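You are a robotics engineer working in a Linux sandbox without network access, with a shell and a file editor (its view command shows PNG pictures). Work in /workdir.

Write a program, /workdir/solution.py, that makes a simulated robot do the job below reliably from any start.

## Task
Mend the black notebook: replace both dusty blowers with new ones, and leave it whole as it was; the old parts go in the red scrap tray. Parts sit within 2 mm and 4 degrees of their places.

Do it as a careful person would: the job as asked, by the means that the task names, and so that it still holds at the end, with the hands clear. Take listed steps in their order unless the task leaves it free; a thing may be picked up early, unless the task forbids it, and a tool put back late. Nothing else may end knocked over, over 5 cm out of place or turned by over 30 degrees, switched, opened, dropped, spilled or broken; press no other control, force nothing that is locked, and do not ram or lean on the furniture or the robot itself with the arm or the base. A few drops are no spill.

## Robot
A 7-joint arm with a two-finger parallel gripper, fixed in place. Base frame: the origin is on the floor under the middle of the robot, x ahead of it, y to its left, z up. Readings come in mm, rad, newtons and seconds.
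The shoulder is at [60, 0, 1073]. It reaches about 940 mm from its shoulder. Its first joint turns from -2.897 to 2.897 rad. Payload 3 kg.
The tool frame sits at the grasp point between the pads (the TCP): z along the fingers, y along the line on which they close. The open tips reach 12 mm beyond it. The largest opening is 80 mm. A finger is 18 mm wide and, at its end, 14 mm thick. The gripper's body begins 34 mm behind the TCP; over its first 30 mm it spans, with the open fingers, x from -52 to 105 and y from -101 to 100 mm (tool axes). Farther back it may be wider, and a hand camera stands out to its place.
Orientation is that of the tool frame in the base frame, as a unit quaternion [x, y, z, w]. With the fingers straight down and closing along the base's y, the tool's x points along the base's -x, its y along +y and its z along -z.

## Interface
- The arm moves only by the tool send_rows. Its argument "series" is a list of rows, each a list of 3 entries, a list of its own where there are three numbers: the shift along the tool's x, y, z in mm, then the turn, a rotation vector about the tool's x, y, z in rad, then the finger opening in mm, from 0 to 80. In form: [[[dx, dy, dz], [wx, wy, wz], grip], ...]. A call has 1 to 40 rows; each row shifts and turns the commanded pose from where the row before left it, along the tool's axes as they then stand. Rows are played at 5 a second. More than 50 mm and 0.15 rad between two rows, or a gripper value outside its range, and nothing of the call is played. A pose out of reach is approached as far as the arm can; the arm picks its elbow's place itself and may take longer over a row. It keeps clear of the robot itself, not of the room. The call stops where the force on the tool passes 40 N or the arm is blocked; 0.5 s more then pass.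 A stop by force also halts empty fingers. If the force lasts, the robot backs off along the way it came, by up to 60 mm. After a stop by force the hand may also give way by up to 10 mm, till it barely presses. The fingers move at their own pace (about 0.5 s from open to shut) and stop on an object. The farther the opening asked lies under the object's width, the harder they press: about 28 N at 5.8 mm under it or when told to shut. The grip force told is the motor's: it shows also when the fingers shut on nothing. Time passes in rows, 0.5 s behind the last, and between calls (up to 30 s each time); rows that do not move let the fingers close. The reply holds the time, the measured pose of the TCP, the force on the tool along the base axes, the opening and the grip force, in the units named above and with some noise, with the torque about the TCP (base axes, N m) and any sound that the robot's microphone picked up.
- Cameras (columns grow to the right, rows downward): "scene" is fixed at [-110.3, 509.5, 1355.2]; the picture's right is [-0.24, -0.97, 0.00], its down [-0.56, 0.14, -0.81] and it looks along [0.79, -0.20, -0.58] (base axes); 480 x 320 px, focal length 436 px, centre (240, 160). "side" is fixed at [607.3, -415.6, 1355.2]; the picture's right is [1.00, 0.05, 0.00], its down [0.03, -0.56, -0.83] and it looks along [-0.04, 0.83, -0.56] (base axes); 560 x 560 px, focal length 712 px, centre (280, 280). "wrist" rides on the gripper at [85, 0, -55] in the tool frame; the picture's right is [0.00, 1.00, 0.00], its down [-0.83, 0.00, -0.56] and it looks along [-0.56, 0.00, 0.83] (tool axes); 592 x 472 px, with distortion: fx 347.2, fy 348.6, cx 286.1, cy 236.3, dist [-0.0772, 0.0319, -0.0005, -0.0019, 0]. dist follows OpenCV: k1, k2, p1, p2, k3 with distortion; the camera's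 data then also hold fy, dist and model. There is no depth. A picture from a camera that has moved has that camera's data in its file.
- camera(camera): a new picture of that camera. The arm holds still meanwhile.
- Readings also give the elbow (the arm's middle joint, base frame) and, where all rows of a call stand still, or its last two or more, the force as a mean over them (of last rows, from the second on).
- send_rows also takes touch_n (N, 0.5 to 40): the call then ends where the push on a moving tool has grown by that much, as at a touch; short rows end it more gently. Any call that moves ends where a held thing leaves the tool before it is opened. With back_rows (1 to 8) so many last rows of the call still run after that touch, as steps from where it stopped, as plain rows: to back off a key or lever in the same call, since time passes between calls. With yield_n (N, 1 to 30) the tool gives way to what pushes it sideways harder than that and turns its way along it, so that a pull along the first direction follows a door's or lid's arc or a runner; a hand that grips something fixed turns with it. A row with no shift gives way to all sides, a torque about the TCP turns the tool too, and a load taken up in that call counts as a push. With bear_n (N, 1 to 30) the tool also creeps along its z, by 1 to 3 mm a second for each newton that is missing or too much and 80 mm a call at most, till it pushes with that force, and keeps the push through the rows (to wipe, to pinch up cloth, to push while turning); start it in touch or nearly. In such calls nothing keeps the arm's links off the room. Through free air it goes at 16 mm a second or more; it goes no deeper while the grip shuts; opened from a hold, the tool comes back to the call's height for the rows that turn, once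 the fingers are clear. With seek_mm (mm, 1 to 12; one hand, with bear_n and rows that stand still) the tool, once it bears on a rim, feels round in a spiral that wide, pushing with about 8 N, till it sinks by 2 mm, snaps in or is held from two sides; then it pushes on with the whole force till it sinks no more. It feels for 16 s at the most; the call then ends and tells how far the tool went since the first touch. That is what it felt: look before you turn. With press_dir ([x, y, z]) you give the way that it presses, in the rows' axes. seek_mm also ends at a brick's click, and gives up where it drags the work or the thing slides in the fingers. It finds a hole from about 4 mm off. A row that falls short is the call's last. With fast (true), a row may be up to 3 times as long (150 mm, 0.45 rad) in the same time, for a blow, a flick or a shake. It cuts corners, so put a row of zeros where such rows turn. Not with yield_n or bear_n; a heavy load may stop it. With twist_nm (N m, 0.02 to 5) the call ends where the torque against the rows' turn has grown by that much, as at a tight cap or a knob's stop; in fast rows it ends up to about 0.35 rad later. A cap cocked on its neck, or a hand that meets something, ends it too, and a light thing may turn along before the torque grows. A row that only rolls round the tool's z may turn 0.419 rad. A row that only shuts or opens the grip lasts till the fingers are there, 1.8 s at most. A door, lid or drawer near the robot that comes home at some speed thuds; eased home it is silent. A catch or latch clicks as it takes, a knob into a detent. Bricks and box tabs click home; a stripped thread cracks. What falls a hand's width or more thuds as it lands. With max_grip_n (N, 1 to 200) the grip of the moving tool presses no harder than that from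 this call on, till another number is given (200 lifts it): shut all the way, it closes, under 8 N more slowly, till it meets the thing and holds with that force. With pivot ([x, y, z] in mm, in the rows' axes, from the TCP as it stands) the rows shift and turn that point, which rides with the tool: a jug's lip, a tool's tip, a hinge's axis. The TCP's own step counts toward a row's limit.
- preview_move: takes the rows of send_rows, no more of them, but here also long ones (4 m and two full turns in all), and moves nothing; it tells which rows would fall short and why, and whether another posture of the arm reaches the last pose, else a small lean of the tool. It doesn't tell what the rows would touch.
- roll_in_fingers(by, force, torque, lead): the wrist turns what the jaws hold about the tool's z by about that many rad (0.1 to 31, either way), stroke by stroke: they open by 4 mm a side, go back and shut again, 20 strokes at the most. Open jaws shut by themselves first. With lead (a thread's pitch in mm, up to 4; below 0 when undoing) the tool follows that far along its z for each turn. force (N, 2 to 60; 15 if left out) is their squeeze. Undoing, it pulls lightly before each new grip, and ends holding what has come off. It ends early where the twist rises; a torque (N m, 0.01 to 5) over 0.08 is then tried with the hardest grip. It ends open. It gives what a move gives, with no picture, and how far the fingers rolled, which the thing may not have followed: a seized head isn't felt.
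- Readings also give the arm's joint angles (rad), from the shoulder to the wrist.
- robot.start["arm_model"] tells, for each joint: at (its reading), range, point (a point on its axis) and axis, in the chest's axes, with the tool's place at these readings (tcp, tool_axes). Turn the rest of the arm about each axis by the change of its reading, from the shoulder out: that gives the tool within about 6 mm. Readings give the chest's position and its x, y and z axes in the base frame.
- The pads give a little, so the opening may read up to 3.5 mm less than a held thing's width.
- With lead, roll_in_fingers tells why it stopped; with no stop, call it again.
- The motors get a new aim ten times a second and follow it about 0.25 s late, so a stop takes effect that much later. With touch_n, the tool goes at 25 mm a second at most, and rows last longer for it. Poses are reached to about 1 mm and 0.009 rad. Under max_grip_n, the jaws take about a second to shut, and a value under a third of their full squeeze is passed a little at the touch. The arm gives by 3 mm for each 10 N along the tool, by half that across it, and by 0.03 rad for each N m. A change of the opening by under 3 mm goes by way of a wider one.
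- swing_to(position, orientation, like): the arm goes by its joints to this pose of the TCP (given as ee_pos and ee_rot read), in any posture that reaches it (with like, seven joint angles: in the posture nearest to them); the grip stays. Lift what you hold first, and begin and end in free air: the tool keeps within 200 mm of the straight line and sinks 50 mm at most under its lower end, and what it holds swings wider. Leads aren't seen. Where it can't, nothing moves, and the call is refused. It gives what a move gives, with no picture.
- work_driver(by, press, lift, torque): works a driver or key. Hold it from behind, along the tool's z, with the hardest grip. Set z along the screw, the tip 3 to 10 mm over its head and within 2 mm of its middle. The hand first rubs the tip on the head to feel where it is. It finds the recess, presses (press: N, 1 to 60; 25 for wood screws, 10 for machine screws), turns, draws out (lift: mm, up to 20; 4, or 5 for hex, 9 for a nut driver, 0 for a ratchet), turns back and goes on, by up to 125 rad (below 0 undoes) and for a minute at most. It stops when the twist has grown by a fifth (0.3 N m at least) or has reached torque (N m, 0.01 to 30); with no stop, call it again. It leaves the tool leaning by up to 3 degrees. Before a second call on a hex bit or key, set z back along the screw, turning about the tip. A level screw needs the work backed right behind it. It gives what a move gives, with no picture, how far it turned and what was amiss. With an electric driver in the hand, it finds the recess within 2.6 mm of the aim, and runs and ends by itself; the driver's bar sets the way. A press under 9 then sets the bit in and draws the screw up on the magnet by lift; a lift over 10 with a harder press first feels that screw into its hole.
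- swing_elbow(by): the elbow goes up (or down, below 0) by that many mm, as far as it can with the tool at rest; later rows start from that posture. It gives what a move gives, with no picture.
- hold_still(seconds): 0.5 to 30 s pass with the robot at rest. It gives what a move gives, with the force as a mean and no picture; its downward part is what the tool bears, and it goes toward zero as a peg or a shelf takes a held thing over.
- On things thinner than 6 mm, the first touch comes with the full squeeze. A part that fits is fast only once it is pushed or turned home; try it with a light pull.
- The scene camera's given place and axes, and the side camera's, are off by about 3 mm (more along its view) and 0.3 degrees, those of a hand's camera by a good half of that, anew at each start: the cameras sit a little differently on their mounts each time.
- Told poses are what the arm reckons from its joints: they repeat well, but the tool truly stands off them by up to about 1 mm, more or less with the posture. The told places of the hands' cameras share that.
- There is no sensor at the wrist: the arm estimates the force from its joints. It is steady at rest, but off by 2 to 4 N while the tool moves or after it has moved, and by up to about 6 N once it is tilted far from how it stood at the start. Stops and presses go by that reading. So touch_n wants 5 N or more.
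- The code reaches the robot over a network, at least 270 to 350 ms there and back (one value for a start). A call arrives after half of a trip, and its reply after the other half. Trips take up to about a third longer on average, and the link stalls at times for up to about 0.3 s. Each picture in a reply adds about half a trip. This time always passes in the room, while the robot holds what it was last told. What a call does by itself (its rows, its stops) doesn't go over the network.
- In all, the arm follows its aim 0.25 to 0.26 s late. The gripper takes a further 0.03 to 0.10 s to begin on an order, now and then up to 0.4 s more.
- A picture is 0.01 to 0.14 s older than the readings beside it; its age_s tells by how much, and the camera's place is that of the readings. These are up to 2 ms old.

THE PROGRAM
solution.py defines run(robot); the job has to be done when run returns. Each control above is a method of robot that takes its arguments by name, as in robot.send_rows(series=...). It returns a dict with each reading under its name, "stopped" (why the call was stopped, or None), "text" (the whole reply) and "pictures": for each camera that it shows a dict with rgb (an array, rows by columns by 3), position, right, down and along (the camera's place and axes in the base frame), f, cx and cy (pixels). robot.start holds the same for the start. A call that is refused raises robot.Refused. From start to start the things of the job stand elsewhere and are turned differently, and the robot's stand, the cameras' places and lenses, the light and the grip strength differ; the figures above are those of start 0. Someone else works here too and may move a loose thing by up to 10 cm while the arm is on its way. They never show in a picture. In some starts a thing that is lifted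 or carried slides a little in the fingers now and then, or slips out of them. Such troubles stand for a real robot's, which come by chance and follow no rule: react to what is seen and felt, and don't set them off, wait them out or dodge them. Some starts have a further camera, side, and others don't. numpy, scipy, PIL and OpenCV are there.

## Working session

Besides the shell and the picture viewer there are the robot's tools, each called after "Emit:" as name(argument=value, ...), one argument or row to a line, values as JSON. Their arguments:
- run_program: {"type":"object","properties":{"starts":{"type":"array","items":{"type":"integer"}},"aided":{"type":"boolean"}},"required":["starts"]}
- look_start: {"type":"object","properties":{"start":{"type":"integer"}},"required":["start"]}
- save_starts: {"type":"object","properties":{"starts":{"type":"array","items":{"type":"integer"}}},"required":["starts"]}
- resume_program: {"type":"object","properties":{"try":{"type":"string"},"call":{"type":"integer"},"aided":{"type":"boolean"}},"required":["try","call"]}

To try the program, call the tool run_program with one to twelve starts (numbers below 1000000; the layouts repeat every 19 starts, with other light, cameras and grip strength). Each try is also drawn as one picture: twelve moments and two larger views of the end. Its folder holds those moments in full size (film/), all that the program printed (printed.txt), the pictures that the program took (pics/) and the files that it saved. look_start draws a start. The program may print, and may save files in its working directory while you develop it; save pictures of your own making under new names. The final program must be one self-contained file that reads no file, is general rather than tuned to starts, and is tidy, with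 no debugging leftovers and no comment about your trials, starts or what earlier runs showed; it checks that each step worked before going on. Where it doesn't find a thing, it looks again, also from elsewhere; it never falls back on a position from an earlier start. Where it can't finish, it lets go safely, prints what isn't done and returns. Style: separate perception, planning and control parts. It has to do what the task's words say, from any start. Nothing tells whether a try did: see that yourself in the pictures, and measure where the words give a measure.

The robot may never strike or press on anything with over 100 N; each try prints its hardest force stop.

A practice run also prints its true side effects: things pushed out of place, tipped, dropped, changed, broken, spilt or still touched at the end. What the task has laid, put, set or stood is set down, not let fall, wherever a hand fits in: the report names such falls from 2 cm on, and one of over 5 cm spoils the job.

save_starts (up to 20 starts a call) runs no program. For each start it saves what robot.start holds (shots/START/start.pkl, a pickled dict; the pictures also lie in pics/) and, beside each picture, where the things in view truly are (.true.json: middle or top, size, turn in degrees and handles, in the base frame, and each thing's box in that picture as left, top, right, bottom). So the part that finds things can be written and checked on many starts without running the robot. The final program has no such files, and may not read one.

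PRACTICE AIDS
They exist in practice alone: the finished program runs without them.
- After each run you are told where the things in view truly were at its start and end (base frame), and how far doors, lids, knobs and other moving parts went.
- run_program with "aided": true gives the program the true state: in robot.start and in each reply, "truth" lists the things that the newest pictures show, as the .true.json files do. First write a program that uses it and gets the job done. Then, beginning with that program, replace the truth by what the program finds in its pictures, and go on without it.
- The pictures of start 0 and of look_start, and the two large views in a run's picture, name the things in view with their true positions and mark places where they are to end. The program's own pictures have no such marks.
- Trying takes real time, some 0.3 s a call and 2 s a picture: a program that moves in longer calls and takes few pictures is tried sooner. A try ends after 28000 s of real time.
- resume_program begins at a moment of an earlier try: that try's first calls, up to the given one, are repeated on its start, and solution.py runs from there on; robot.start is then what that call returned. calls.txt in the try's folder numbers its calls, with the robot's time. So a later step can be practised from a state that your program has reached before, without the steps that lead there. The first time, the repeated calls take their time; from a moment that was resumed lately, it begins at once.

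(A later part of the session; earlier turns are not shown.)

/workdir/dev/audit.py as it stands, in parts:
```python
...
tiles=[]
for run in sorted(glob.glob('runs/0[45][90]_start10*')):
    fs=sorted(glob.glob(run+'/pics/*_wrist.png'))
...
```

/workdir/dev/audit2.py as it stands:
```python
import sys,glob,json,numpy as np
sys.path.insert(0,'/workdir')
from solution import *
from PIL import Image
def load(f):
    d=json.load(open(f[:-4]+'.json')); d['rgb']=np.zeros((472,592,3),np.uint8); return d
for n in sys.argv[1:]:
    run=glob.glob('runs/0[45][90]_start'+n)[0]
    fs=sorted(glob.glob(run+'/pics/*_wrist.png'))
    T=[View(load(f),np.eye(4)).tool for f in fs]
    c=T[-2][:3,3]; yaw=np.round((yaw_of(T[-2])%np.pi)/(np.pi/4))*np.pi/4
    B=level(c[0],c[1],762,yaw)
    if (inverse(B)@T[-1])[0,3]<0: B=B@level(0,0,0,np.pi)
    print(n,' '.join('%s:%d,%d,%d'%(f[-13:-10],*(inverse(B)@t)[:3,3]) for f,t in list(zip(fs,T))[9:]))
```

View /workdir/dev/audit_events.png

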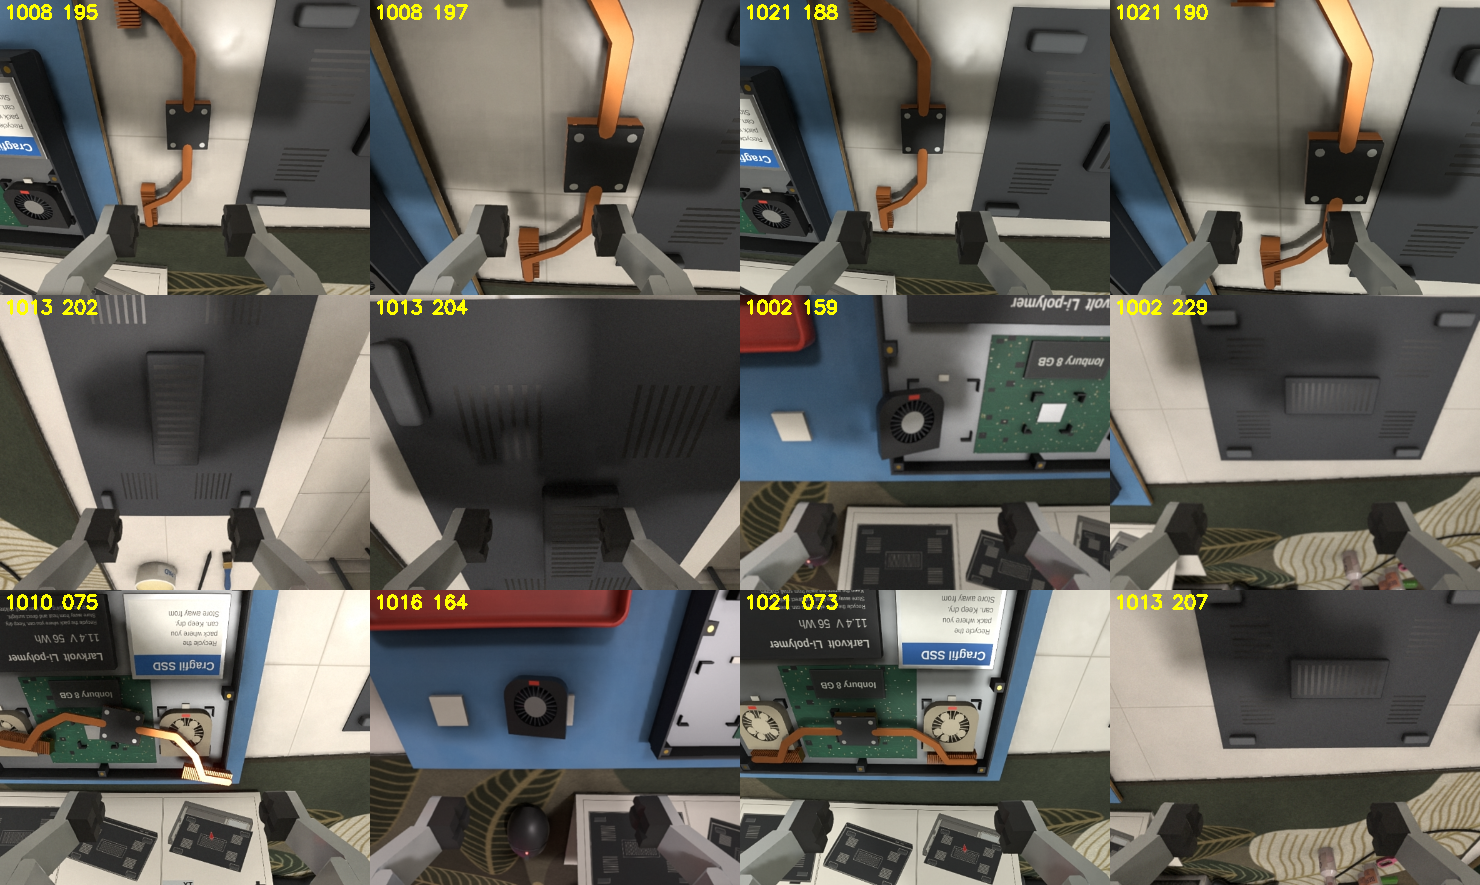

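Emit:
run_program(
  starts=[2000,2001,2002,2003,2004,2005,2006,2007,2008,2009,2010,2011],
)

```text
start 2000: the program ran to its end; ended at 390 s after 193 calls; force stops 0; side effects: none; picture: runs/051_start2000/film.png
truly, at the start (base frame, mm): new blower middle [370.0, 605.0, 744.0], turned 0.0 degrees; new blower middle [470.0, 605.0, 744.0], turned 0.0 degrees; bottom cover middle [130.0, 545.0, 765.0], turned 0.0 degrees; scrap top [420.0, 470.0, 738.0], turned 0.0 degrees; red scrap tray middle [420.0, 470.0, 746.0], turned 0.0 degrees
truly, at the end (base frame, mm): new blower middle [32.0, 586.0, 750.0], turned 0.0 degrees; new blower middle [228.0, 586.0, 750.0], turned 0.0 degrees; bottom cover middle [130.0, 544.0, 765.0], turned 0.0 degrees; dusty blower middle [377.0, 470.0, 743.0], turned 0.0 degrees; dusty blower middle [462.0, 468.0, 743.0], turned 0.0 degrees; scrap top [420.0, 470.0, 738.0], turned 0.0 degrees; red scrap tray middle [420.0, 470.0, 746.0], turned 0.0 degrees; blue work board middle [245.0, 535.0, 729.0], turned 0.0 degrees; solid state drive middle [700.0, 520.0, 727.0], turned -2.0 degrees; black notebook middle [130.0, 547.0, 748.0], turned 0.0 degrees; laptop battery middle [740.0, 430.0, 728.0], turned 1.0 degrees; computer mouse middle [409.0, 804.0, 741.0], turned -4.0 degrees
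truly, parts that move: laptop lid turns from 0 (shut) to 130 (open) degrees: -0 at the start, -0 to -0 on the way, -0 at the end

start 2001: the program ran to its end; ended at 540 s after 252 calls; force stops 0; side effects: none; picture: runs/051_start2001/film.png
truly, at the start (base frame, mm): new blower middle [583.0, 202.0, 744.0], turned -45.0 degrees; new blower middle [654.0, 131.0, 744.0], turned -45.0 degrees; bottom cover middle [371.0, 329.0, 765.0], turned -45.0 degrees; scrap top [523.0, 71.0, 738.0], turned -45.0 degrees; black notebook middle [373.0, 331.0, 748.0], turned -45.0 degrees; notebook leaflet middle [555.0, 511.0, 857.0], turned -46.0 degrees; blue work board middle [445.0, 240.0, 729.0], turned -45.0 degrees; laptop lid middle [647.0, 693.0, 899.0], turned to -0.0 degrees (shut 0.0, open 130.0); memory module middle [698.0, 643.0, 916.0], turned -44.0 degrees; laptop middle [649.0, 696.0, 913.0], turned -44.0 degrees
truly, at the end (base frame, mm): new blower middle [331.0, 427.0, 750.0], turned -45.0 degrees; new blower middle [470.0, 288.0, 750.0], turned -45.0 degrees; bottom cover middle [371.0, 328.0, 765.0], turned -45.0 degrees; dusty blower middle [493.0, 101.0, 743.0], turned -45.0 degrees; dusty blower middle [553.0, 41.0, 743.0], turned -45.0 degrees; scrap top [523.0, 71.0, 738.0], turned -45.0 degrees; red scrap tray middle [523.0, 71.0, 746.0], turned -45.0 degrees; blue work board middle [445.0, 240.0, 729.0], turned -45.0 degrees; solid state drive middle [757.0, -92.0, 727.0], turned -47.0 degrees; black notebook middle [373.0, 330.0, 748.0], turned -45.0 degrees; laptop battery middle [721.0, -184.0, 728.0], turned -44.0 degrees; computer mouse middle [752.0, 315.0, 741.0], turned -49.0 degrees
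truly, parts that move: laptop lid turns from 0 (shut) to 130 (open) degrees: -0 at the start, -0 to -0 on the way, -0 at the end

start 2002: the program ran to its end; ended at 417 s after 211 calls; force stops 0; side effects: none; picture: runs/051_start2002/film.png
truly, at the start (base frame, mm): new blower middle [470.0, 655.0, 744.0], turned 0.0 degrees; new blower middle [570.0, 655.0, 744.0], turned 0.0 degrees; bottom cover middle [230.0, 595.0, 765.0], turned 0.0 degrees; scrap top [520.0, 520.0, 738.0], turned 0.0 degrees; black notebook middle [230.0, 598.0, 748.0], turned 0.0 degrees
truly, at the end (base frame, mm): new blower middle [132.0, 636.0, 750.0], turned 0.0 degrees; new blower middle [328.0, 637.0, 750.0], turned 0.0 degrees; bottom cover middle [230.0, 595.0, 765.0], turned 0.0 degrees; dusty blower middle [478.0, 518.0, 743.0], turned 1.0 degrees; dusty blower middle [562.0, 520.0, 743.0], turned 0.0 degrees; scrap top [520.0, 520.0, 738.0], turned 0.0 degrees; red scrap tray middle [520.0, 520.0, 746.0], turned 0.0 degrees; blue work board middle [345.0, 585.0, 729.0], turned 0.0 degrees; solid state drive middle [800.0, 570.0, 727.0], turned -2.0 degrees; black notebook middle [230.0, 598.0, 748.0], turned 0.0 degrees; laptop battery middle [840.0, 480.0, 728.0], turned 1.0 degrees; computer mouse middle [509.0, 854.0, 741.0], turned -4.0 degrees
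truly, parts that move: laptop lid turns from 0 (shut) to 130 (open) degrees: -0 at the start, -0 to -0 on the way, -0 at the end

start 2003: the program ran to its end; ended at 393 s after 194 calls; force stops 0; side effects: none; picture: runs/051_start2003/film.png
truly, at the start (base frame, mm): new blower middle [505.0, -270.0, 744.0], turned -90.0 degrees; new blower middle [505.0, -370.0, 744.0], turned -90.0 degrees; bottom cover middle [445.0, -30.0, 765.0], turned -90.0 degrees; scrap top [370.0, -320.0, 738.0], turned -90.0 degrees; black notebook middle [448.0, -30.0, 748.0], turned -90.0 degrees; notebook leaflet middle [721.0, -37.0, 857.0], turned -90.0 degrees; blue work board middle [435.0, -145.0, 729.0], turned -90.0 degrees; red scrap tray middle [370.0, -320.0, 746.0], turned -90.0 degrees; memory module middle [915.0, -44.0, 916.0], turned -89.0 degrees
truly, at the end (base frame, mm): new blower middle [487.0, 68.0, 750.0], turned -90.0 degrees; new blower middle [487.0, -128.0, 750.0], turned -90.0 degrees; bottom cover middle [445.0, -30.0, 765.0], turned -90.0 degrees; dusty blower middle [370.0, -275.0, 743.0], turned -90.0 degrees; dusty blower middle [368.0, -362.0, 743.0], turned -90.0 degrees; scrap top [370.0, -320.0, 738.0], turned -90.0 degrees; red scrap tray middle [370.0, -320.0, 746.0], turned -90.0 degrees; blue work board middle [435.0, -145.0, 729.0], turned -90.0 degrees; solid state drive middle [420.0, -600.0, 727.0], turned -92.0 degrees; black notebook middle [448.0, -30.0, 748.0], turned -90.0 degrees; laptop battery middle [330.0, -640.0, 728.0], turned -89.0 degrees; computer mouse middle [704.0, -309.0, 741.0], turned -94.0 degrees

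start 2004: the program ran to its end; ended at 413 s after 192 calls; force stops 0; side effects: none; picture: runs/051_start2004/film.png
truly, at the start (base frame, mm): new blower middle [555.0, -320.0, 744.0], turned -90.0 degrees; new blower middle [555.0, -420.0, 744.0], turned -90.0 degrees; bottom cover middle [495.0, -80.0, 765.0], turned -90.0 degrees; scrap top [420.0, -370.0, 738.0], turned -90.0 degrees; red scrap tray middle [420.0, -370.0, 746.0], turned -90.0 degrees; blue work board middle [485.0, -195.0, 729.0], turned -90.0 degrees; laptop battery middle [380.0, -690.0, 728.0], turned -89.0 degrees; solid state drive middle [470.0, -650.0, 727.0], turned -92.0 degrees
truly, at the end (base frame, mm): new blower middle [537.0, 18.0, 750.0], turned -90.0 degrees; new blower middle [536.0, -178.0, 750.0], turned -90.0 degrees; bottom cover middle [494.0, -80.0, 765.0], turned -90.0 degrees; dusty blower middle [420.0, -329.0, 743.0], turned -90.0 degrees; dusty blower middle [420.0, -412.0, 743.0], turned -90.0 degrees; scrap top [420.0, -370.0, 738.0], turned -90.0 degrees; red scrap tray middle [420.0, -370.0, 746.0], turned -90.0 degrees; blue work board middle [485.0, -195.0, 729.0], turned -90.0 degrees; solid state drive middle [470.0, -650.0, 727.0], turned -92.0 degrees; black notebook middle [497.0, -80.0, 748.0], turned -90.0 degrees; laptop battery middle [380.0, -690.0, 728.0], turned -89.0 degrees; computer mouse middle [754.0, -359.0, 741.0], turned -94.0 degrees
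truly, parts that move: laptop lid turns from 0 (shut) to 130 (open) degrees: -0 at the start, -0 to -0 on the way, -0 at the end

start 2005: the program ran to its end; ended at 396 s after 198 calls; force stops 0; side effects: none; picture: runs/051_start2005/film.png
truly, at the start (base frame, mm): new blower middle [370.0, 555.0, 744.0], turned 0.0 degrees; new blower middle [470.0, 555.0, 744.0], turned 0.0 degrees; bottom cover middle [130.0, 495.0, 765.0], turned 0.0 degrees; scrap top [420.0, 420.0, 738.0], turned 0.0 degrees; black notebook middle [130.0, 498.0, 748.0], turned 0.0 degrees; blue work board middle [245.0, 485.0, 729.0], turned 0.0 degrees; notebook leaflet middle [133.0, 764.0, 857.0], turned -2.0 degrees
truly, at the end (base frame, mm): new blower middle [32.0, 536.0, 750.0], turned 0.0 degrees; new blower middle [228.0, 536.0, 750.0], turned 0.0 degrees; bottom cover middle [130.0, 494.0, 765.0], turned 0.0 degrees; dusty blower middle [374.0, 419.0, 743.0], turned 1.0 degrees; dusty blower middle [462.0, 419.0, 743.0], turned 0.0 degrees; scrap top [420.0, 420.0, 738.0], turned 0.0 degrees; red scrap tray middle [420.0, 420.0, 746.0], turned 0.0 degrees; blue work board middle [245.0, 485.0, 729.0], turned 0.0 degrees; solid state drive middle [700.0, 470.0, 727.0], turned -2.0 degrees; black notebook middle [130.0, 497.0, 748.0], turned 0.0 degrees; laptop battery middle [740.0, 380.0, 728.0], turned 1.0 degrees; computer mouse middle [409.0, 754.0, 741.0], turned -4.0 degrees
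truly, parts that move: laptop lid turns from 0 (shut) to 130 (open) degrees: -0 at the start, -0 to -0 on the way, -0 at the end

start 2006: the program ran to its end; ended at 395 s after 193 calls; force stops 0; side effects: none; picture: runs/051_start2006/film.png
truly, at the start (base frame, mm): new blower middle [470.0, 605.0, 744.0], turned 0.0 degrees; new blower middle [570.0, 605.0, 744.0], turned 0.0 degrees; bottom cover middle [230.0, 545.0, 765.0], turned 0.0 degrees; scrap top [520.0, 470.0, 738.0], turned 0.0 degrees; black notebook middle [230.0, 548.0, 748.0], turned 0.0 degrees; blue work board middle [345.0, 535.0, 729.0], turned 0.0 degrees; notebook leaflet middle [224.0, 811.0, 857.0], turned -3.0 degrees
truly, at the end (base frame, mm): new blower middle [131.0, 585.0, 750.0], turned 0.0 degrees; new blower middle [327.0, 586.0, 750.0], turned 1.0 degrees; bottom cover middle [230.0, 544.0, 765.0], turned 0.0 degrees; dusty blower middle [475.0, 470.0, 743.0], turned 0.0 degrees; dusty blower middle [562.0, 469.0, 743.0], turned -1.0 degrees; scrap top [520.0, 470.0, 738.0], turned 0.0 degrees; red scrap tray middle [520.0, 470.0, 746.0], turned 0.0 degrees; blue work board middle [345.0, 535.0, 729.0], turned 0.0 degrees; solid state drive middle [800.0, 520.0, 727.0], turned -2.0 degrees; black notebook middle [230.0, 547.0, 748.0], turned 0.0 degrees; laptop battery middle [840.0, 430.0, 728.0], turned 1.0 degrees; computer mouse middle [509.0, 804.0, 741.0], turned -4.0 degrees
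truly, parts that move: laptop lid turns from 0 (shut) to 130 (open) degrees: -0 at the start, -0 to -0 on the way, -0 at the end

start 2007: the program ran to its end; ended at 399 s after 193 calls; force stops 0; side effects: none; picture: runs/051_start2007/film.png
truly, at the start (base frame, mm): new blower middle [370.0, 655.0, 744.0], turned 0.0 degrees; new blower middle [470.0, 655.0, 744.0], turned 0.0 degrees; bottom cover middle [130.0, 595.0, 765.0], turned 0.0 degrees; scrap top [420.0, 520.0, 738.0], turned 0.0 degrees; red scrap tray middle [420.0, 520.0, 746.0], turned 0.0 degrees; blue work board middle [245.0, 585.0, 729.0], turned 0.0 degrees; black notebook middle [130.0, 598.0, 748.0], turned 0.0 degrees
truly, at the end (base frame, mm): new blower middle [32.0, 636.0, 750.0], turned 0.0 degrees; new blower middle [228.0, 636.0, 750.0], turned 0.0 degrees; bottom cover middle [130.0, 594.0, 765.0], turned 0.0 degrees; dusty blower middle [377.0, 520.0, 743.0], turned 0.0 degrees; dusty blower middle [462.0, 520.0, 743.0], turned 0.0 degrees; scrap top [420.0, 520.0, 738.0], turned 0.0 degrees; red scrap tray middle [420.0, 520.0, 746.0], turned 0.0 degrees; blue work board middle [245.0, 585.0, 729.0], turned 0.0 degrees; solid state drive middle [700.0, 570.0, 727.0], turned -2.0 degrees; black notebook middle [130.0, 597.0, 748.0], turned 0.0 degrees; laptop battery middle [740.0, 480.0, 728.0], turned 1.0 degrees; computer mouse middle [409.0, 854.0, 741.0], turned -4.0 degrees
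truly, parts that move: laptop lid turns from 0 (shut) to 130 (open) degrees: -0 at the start, -0 to -0 on the way, -0 at the end

start 2008: the program ran to its end; ended at 388 s after 190 calls; force stops 0; side effects: none; picture: runs/051_start2008/film.png
truly, at the start (base frame, mm): new blower middle [370.0, 555.0, 744.0], turned 0.0 degrees; new blower middle [470.0, 555.0, 744.0], turned 0.0 degrees; bottom cover middle [130.0, 495.0, 765.0], turned 0.0 degrees; scrap top [420.0, 420.0, 738.0], turned 0.0 degrees; black notebook middle [130.0, 498.0, 748.0], turned 0.0 degrees
truly, at the end (base frame, mm): new blower middle [32.0, 535.0, 750.0], turned 0.0 degrees; new blower middle [228.0, 536.0, 750.0], turned 0.0 degrees; bottom cover middle [130.0, 493.0, 765.0], turned 0.0 degrees; dusty blower middle [377.0, 417.0, 743.0], turned 0.0 degrees; dusty blower middle [462.0, 420.0, 743.0], turned 0.0 degrees; scrap top [420.0, 420.0, 738.0], turned 0.0 degrees; red scrap tray middle [420.0, 420.0, 746.0], turned 0.0 degrees; blue work board middle [245.0, 485.0, 729.0], turned 0.0 degrees; solid state drive middle [700.0, 470.0, 727.0], turned -2.0 degrees; black notebook middle [130.0, 496.0, 748.0], turned 0.0 degrees; laptop battery middle [740.0, 380.0, 728.0], turned 1.0 degrees; computer mouse middle [409.0, 754.0, 741.0], turned -4.0 degrees
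truly, parts that move: laptop lid turns from 0 (shut) to 130 (open) degrees: -0 at the start, -0 to -0 on the way, -0 at the end

start 2009: the program ran to its end; ended at 387 s after 192 calls; force stops 0; side effects: none; picture: runs/051_start2009/film.png
truly, at the start (base frame, mm): new blower middle [689.0, 95.0, 744.0], turned -45.0 degrees; new blower middle [760.0, 25.0, 744.0], turned -45.0 degrees; bottom cover middle [477.0, 223.0, 765.0], turned -45.0 degrees; scrap top [629.0, -35.0, 738.0], turned -45.0 degrees; red scrap tray middle [629.0, -35.0, 746.0], turned -45.0 degrees; blue work board middle [552.0, 134.0, 729.0], turned -45.0 degrees
truly, at the end (base frame, mm): new blower middle [437.0, 321.0, 750.0], turned -45.0 degrees; new blower middle [576.0, 183.0, 750.0], turned -45.0 degrees; bottom cover middle [477.0, 222.0, 765.0], turned -45.0 degrees; dusty blower middle [599.0, -4.0, 743.0], turned -45.0 degrees; dusty blower middle [660.0, -67.0, 743.0], turned -47.0 degrees; scrap top [629.0, -35.0, 738.0], turned -45.0 degrees; red scrap tray middle [629.0, -35.0, 746.0], turned -45.0 degrees; blue work board middle [552.0, 134.0, 729.0], turned -45.0 degrees; solid state drive middle [863.0, -198.0, 727.0], turned -47.0 degrees; black notebook middle [479.0, 225.0, 748.0], turned -45.0 degrees; laptop battery middle [827.0, -290.0, 728.0], turned -44.0 degrees; computer mouse middle [858.0, 209.0, 741.0], turned -49.0 degrees
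truly, parts that move: laptop lid turns from 0 (shut) to 130 (open) degrees: -0 at the start, -0 to -0 on the way, -0 at the end

start 2010: the program ran to its end; ended at 490 s after 237 calls; force stops 0; side effects: none; picture: runs/051_start2010/film.png
truly, at the start (base frame, mm): new blower middle [420.0, 605.0, 744.0], turned 0.0 degrees; new blower middle [520.0, 605.0, 744.0], turned 0.0 degrees; bottom cover middle [180.0, 545.0, 765.0], turned 0.0 degrees; scrap top [461.0, 496.0, 738.0], turned -179.0 degrees; black notebook middle [180.0, 548.0, 748.0], turned 0.0 degrees
truly, at the end (base frame, mm): new blower middle [82.0, 587.0, 750.0], turned 0.0 degrees; new blower middle [278.0, 587.0, 750.0], turned 0.0 degrees; bottom cover middle [180.0, 545.0, 765.0], turned 0.0 degrees; dusty blower middle [421.0, 495.0, 743.0], turned 1.0 degrees; dusty blower middle [502.0, 493.0, 743.0], turned 2.0 degrees; scrap top [461.0, 496.0, 738.0], turned -179.0 degrees; red scrap tray middle [461.0, 496.0, 746.0], turned -179.0 degrees; blue work board middle [295.0, 535.0, 729.0], turned 0.0 degrees; black notebook middle [180.0, 548.0, 748.0], turned 0.0 degrees; solid state drive middle [750.0, 520.0, 727.0], turned -2.0 degrees; laptop battery middle [790.0, 430.0, 728.0], turned 1.0 degrees; computer mouse middle [459.0, 804.0, 741.0], turned -4.0 degrees
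truly, parts that move: laptop lid turns from 0 (shut) to 130 (open) degrees: -0 at the start, -0 to -0 on the way, -0 at the end

start 2011: the program ran to its end; ended at 416 s after 211 calls; force stops 0; side effects: none; picture: runs/051_start2011/film.png
truly, at the start (base frame, mm): new blower middle [420.0, 705.0, 744.0], turned 0.0 degrees; new blower middle [520.0, 705.0, 744.0], turned 0.0 degrees; bottom cover middle [180.0, 645.0, 765.0], turned 0.0 degrees; scrap top [470.0, 570.0, 738.0], turned 0.0 degrees; red scrap tray middle [470.0, 570.0, 746.0], turned 0.0 degrees
truly, at the end (base frame, mm): new blower middle [82.0, 687.0, 750.0], turned 0.0 degrees; new blower middle [278.0, 687.0, 750.0], turned 0.0 degrees; bottom cover middle [180.0, 645.0, 765.0], turned 0.0 degrees; dusty blower middle [426.0, 570.0, 743.0], turned 0.0 degrees; dusty blower middle [512.0, 570.0, 743.0], turned 0.0 degrees; scrap top [470.0, 570.0, 738.0], turned 0.0 degrees; red scrap tray middle [470.0, 570.0, 746.0], turned 0.0 degrees; blue work board middle [295.0, 635.0, 729.0], turned 0.0 degrees; solid state drive middle [750.0, 620.0, 727.0], turned -2.0 degrees; black notebook middle [180.0, 648.0, 748.0], turned 0.0 degrees; laptop battery middle [790.0, 530.0, 728.0], turned 1.0 degrees; computer mouse middle [459.0, 904.0, 741.0], turned -4.0 degrees
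truly, parts that move: laptop lid turns from 0 (shut) to 130 (open) degrees: -0 at the start, -0 to -0 on the way, -0 at the end
```

```bash
cd /workdir; cat runs/051_start20*/printed.txt | head -3; sed -i "s#runs/0\[45\]\[90\]_start10\*#runs/051_start20*#" dev/audit.py && sed -i "s#runs/0\[45\]\[90\]_start#runs/051_start#" dev/audit2.py && python3 dev/audit.py && python3 dev/audit2.py 2001 2010; for n in 2002 2005 2011; do python3 dev/audit2.py $n | tr ' ' '\n' | tail -n +22 | tr '\n' ' '; echo; done
```

```text
2000 60 pics; pipe like 0.81 off mm [ 0.   0.  -0.1] deg [0.7 0.  0.2]
2001 81 pics; pipe like 0.78 off mm [-0.   0.   0.1] deg [ 0.5 -0.  -0.1]
2002 65 pics; pipe like 0.80 off mm [-0. -0. -0.] deg [ 0.4  0.1 -0. ]
2003 60 pics; pipe like 0.76 off mm [ 0.1 -0.   0.1] deg [ 0.7 -0.  -0.1]
2004 60 pics; pipe like 0.79 off mm [ 0.1 -0.1  0.3] deg [0.5 0.1 0.1]
2005 60 pics; pipe like 0.80 off mm [ 0.1 -0.   0.3] deg [0.3 0.1 0. ]
2006 60 pics; pipe like 0.81 off mm [-0.  -0.   0.1] deg [ 0.6 -0.   0.1]
2007 60 pics; pipe like 0.80 off mm [0.1 0.  0. ] deg [0.4 0.1 0.3]
2008 60 pics; pipe like 0.76 off mm [-0.  -0.   0.1] deg [ 0.7 -0.   0.1]
2009 60 pics; pipe like 0.83 off mm [0.1 0.  0.2] deg [0.1 0.1 0.2]
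2010 72 pics; pipe like 0.79 off mm [ 0.1 -0.1  0.3] deg [0.5 0.1 0.1]
2011 65 pics; pipe like 0.80 off mm [ 0.1 -0.1  0.4] deg [0.4 0.1 0.1]
2001 024:0,0,11 029:-171,-37,188 031:299,-96,230 034:0,1,117 037:0,0,37 042:0,1,20 045:-441,-38,0 055:-440,-39,79 058:-1,-26,174 061:-1,43,90 063:0,43,24 068:-1,43,8 073:-62,13,124 076:1,43,89 078:0,43,24 083:0,42,8 085:-244,-48,1 095:-244,-48,64 097:-98,42,64 100:-98,41,22 104:-98,42,6 107:247,-73,24 116:245,-74,57 118:96,42,63 120:96,42,22 125:96,43,5 127:329,-73,15 136:330,-73,57 138:239,60,60 140:238,61,17 145:239,61,1 147:-98,44,20 152:-98,43,7 160:-98,41,63 162:340,61,57 164:339,61,17 168:339,61,1 171:97,41,29 175:97,42,7 182:97,42,64 185:-245,-47,62 187:-245,-47,-3 191:-245,-47,-19 193:0,42,29 198:0,42,6 201:0,42,6 209:0,42,89 211:0,-28,174 213:28,0,90 215:-438,-38,77 218:-441,-39,-2 221:-440,-52,139 223:0,-27,174 226:28,1,89 228:-513,-99,79 230:-511,-99,-1 234:-512,-98,-17 239:-1,-11,140 241:0,0,119 243:0,0,38 248:0,0,21 250:-440,-40,1 259:-440,-39,78 261:0,-28,175 263:29,0,90 265:-441,-40,78 267:-441,-40,-2 272:-440,-39,-17 274:0,0,29 278:0,0,26 286:0,0,122 291:289,-102,174
2010 026:0,0,11 035:-170,-39,189 037:299,-99,230 041:0,0,118 044:0,0,37 049:0,0,21 052:-441,-40,2 062:-440,-40,79 066:0,-28,173 069:0,41,89 071:0,41,24 076:0,42,8 079:-244,-40,1 088:-243,-39,65 091:-97,41,63 093:-98,42,23 098:-98,41,6 100:238,-49,24 109:239,-50,57 111:97,42,63 114:97,42,23 118:97,42,6 121:323,-49,16 130:322,-49,58 132:239,57,61 134:239,58,18 139:239,58,2 141:449,-39,1 150:449,-40,40 152:449,-40,40 155:449,-40,0 159:450,-39,-17 162:-98,40,20 166:-98,41,7 173:-98,41,63 176:340,59,58 178:340,60,17 182:339,59,1 185:450,-39,0 193:450,-39,42 196:449,-40,40 198:449,-40,0 204:449,-40,40 206:450,-40,-1 211:450,-39,-17 213:97,41,29 217:97,41,6 225:97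,41,63 227:-245,-39,63 229:-244,-39,-2 234:-245,-39,-19 236:0,41,30 240:0,41,8 248:0,41,89 250:0,-28,174 252:30,0,90 254:-440,-38,79 256:-440,-38,-2 261:-440,-39,-17 263:0,0,29 267:0,0,21 275:0,0,118 277:280,-79,175
111:98,42,23 115:98,41,7 118:332,-75,15 127:332,-74,58 129:239,61,57 131:240,59,18 136:239,59,1 138:-97,42,21 142:-97,40,7 150:-98,41,64 152:340,44,59 155:339,43,18 159:339,43,2 161:239,45,1 170:238,40,58 172:239,61,59 174:239,61,17 179:239,62,2 181:97,41,28 185:98,42,6 193:98,42,62 195:-244,-40,64 197:-244,-40,-2 202:-244,-40,-18 204:0,40,31 208:0,41,8 216:0,41,90 218:0,-29,174 220:30,0,90 222:-440,-39,79 225:-440,-39,-1 229:-439,-39,-18 231:1,0,29 236:0,0,21 243:0,0,118 245:289,-102,175 
111:97,41,23 115:97,41,6 118:329,-75,15 127:332,-75,58 129:239,58,62 131:239,60,18 136:239,60,2 138:-98,44,20 142:-98,41,7 150:-98,41,63 152:340,62,57 155:340,60,18 159:340,60,2 161:98,41,28 166:98,41,7 173:98,42,64 181:-246,-49,63 183:-246,-49,-2 188:-246,-48,-18 190:0,41,30 194:0,41,7 202:0,41,89 204:0,-29,176 206:29,0,90 208:-440,-36,78 211:-439,-37,-3 215:-440,-37,-18 217:0,-1,28 222:0,0,20 229:0,0,117 231:289,-103,176 
111:97,40,23 115:97,41,7 118:329,-76,15 127:331,-75,58 129:230,60,57 131:231,59,18 136:231,59,1 138:-107,40,18 142:-107,40,5 150:-108,40,63 152:339,42,59 155:339,43,16 159:340,43,1 161:240,44,0 170:240,39,57 172:231,60,58 175:231,60,17 179:232,61,1 181:89,41,29 185:89,41,6 193:87,40,63 195:-245,-49,62 198:-244,-49,-2 202:-244,-49,-18 204:0,41,30 209:0,41,8 216:0,41,90 218:0,-29,174 220:29,0,90 223:-439,-40,79 225:-439,-40,-1 229:-440,-41,-17 232:0,1,29 236:0,0,21 243:0,0,118 245:290,-104,175 
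```

```bash
cd /workdir && python3 - <<'EOF'
import glob,numpy as np,cv2
from PIL import Image
rows=[[('2001','073'),('2001','218'),('2001','239')],[('2010','196'),('2010','198'),('2010','204')]]
out=[]
for r in rows:
    ts=[]
    for n,k in r:
        t=cv2.resize(np.array(Image.open('runs/051_start%s/pics/%s_wrist.png'%(n,k)).convert('RGB')),(370,295)); cv2.putText(t,n+' '+k,(4,18),0,.6,(255,255,0),2); ts.append(t)
    out.append(np.hstack(ts))
Image.fromarray(np.vstack(out)).save('dev/audit_events2.png')
EOF
sed -n '194,207p' runs/051_start2010/calls.txt | tr '\n' ';'; md5sum solution.py runs/051_start2011/solution.py
```

```text
194 408.3 s send_rows;195 410.0 s send_rows;196 410.4 s camera;197 416.0 s send_rows;198 416.4 s camera;199 417.8 s send_rows;200 419.9 s send_rows;201 421.3 s send_rows;202 421.7 s camera;203 424.4 s send_rows;204 425.9 s send_rows;205 427.4 s send_rows;206 429.0 s send_rows;207 430.3 s send_rows;952b02f29949a06106e39a417d82bc56  solution.py
952b02f29949a06106e39a417d82bc56  runs/051_start2011/solution.py
```

View /workdir/dev/audit_events2.png

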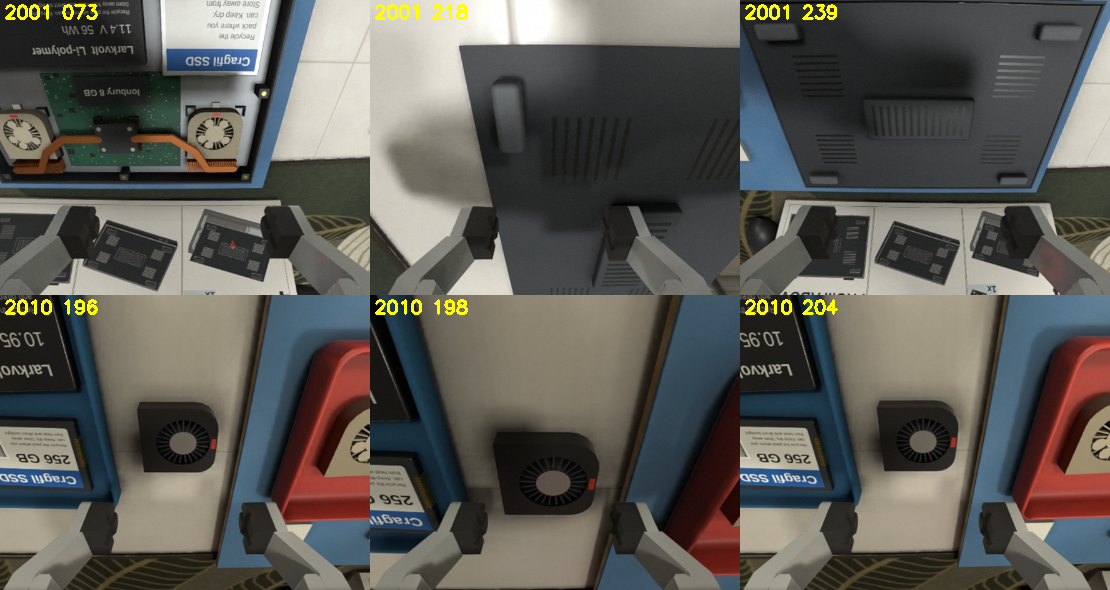

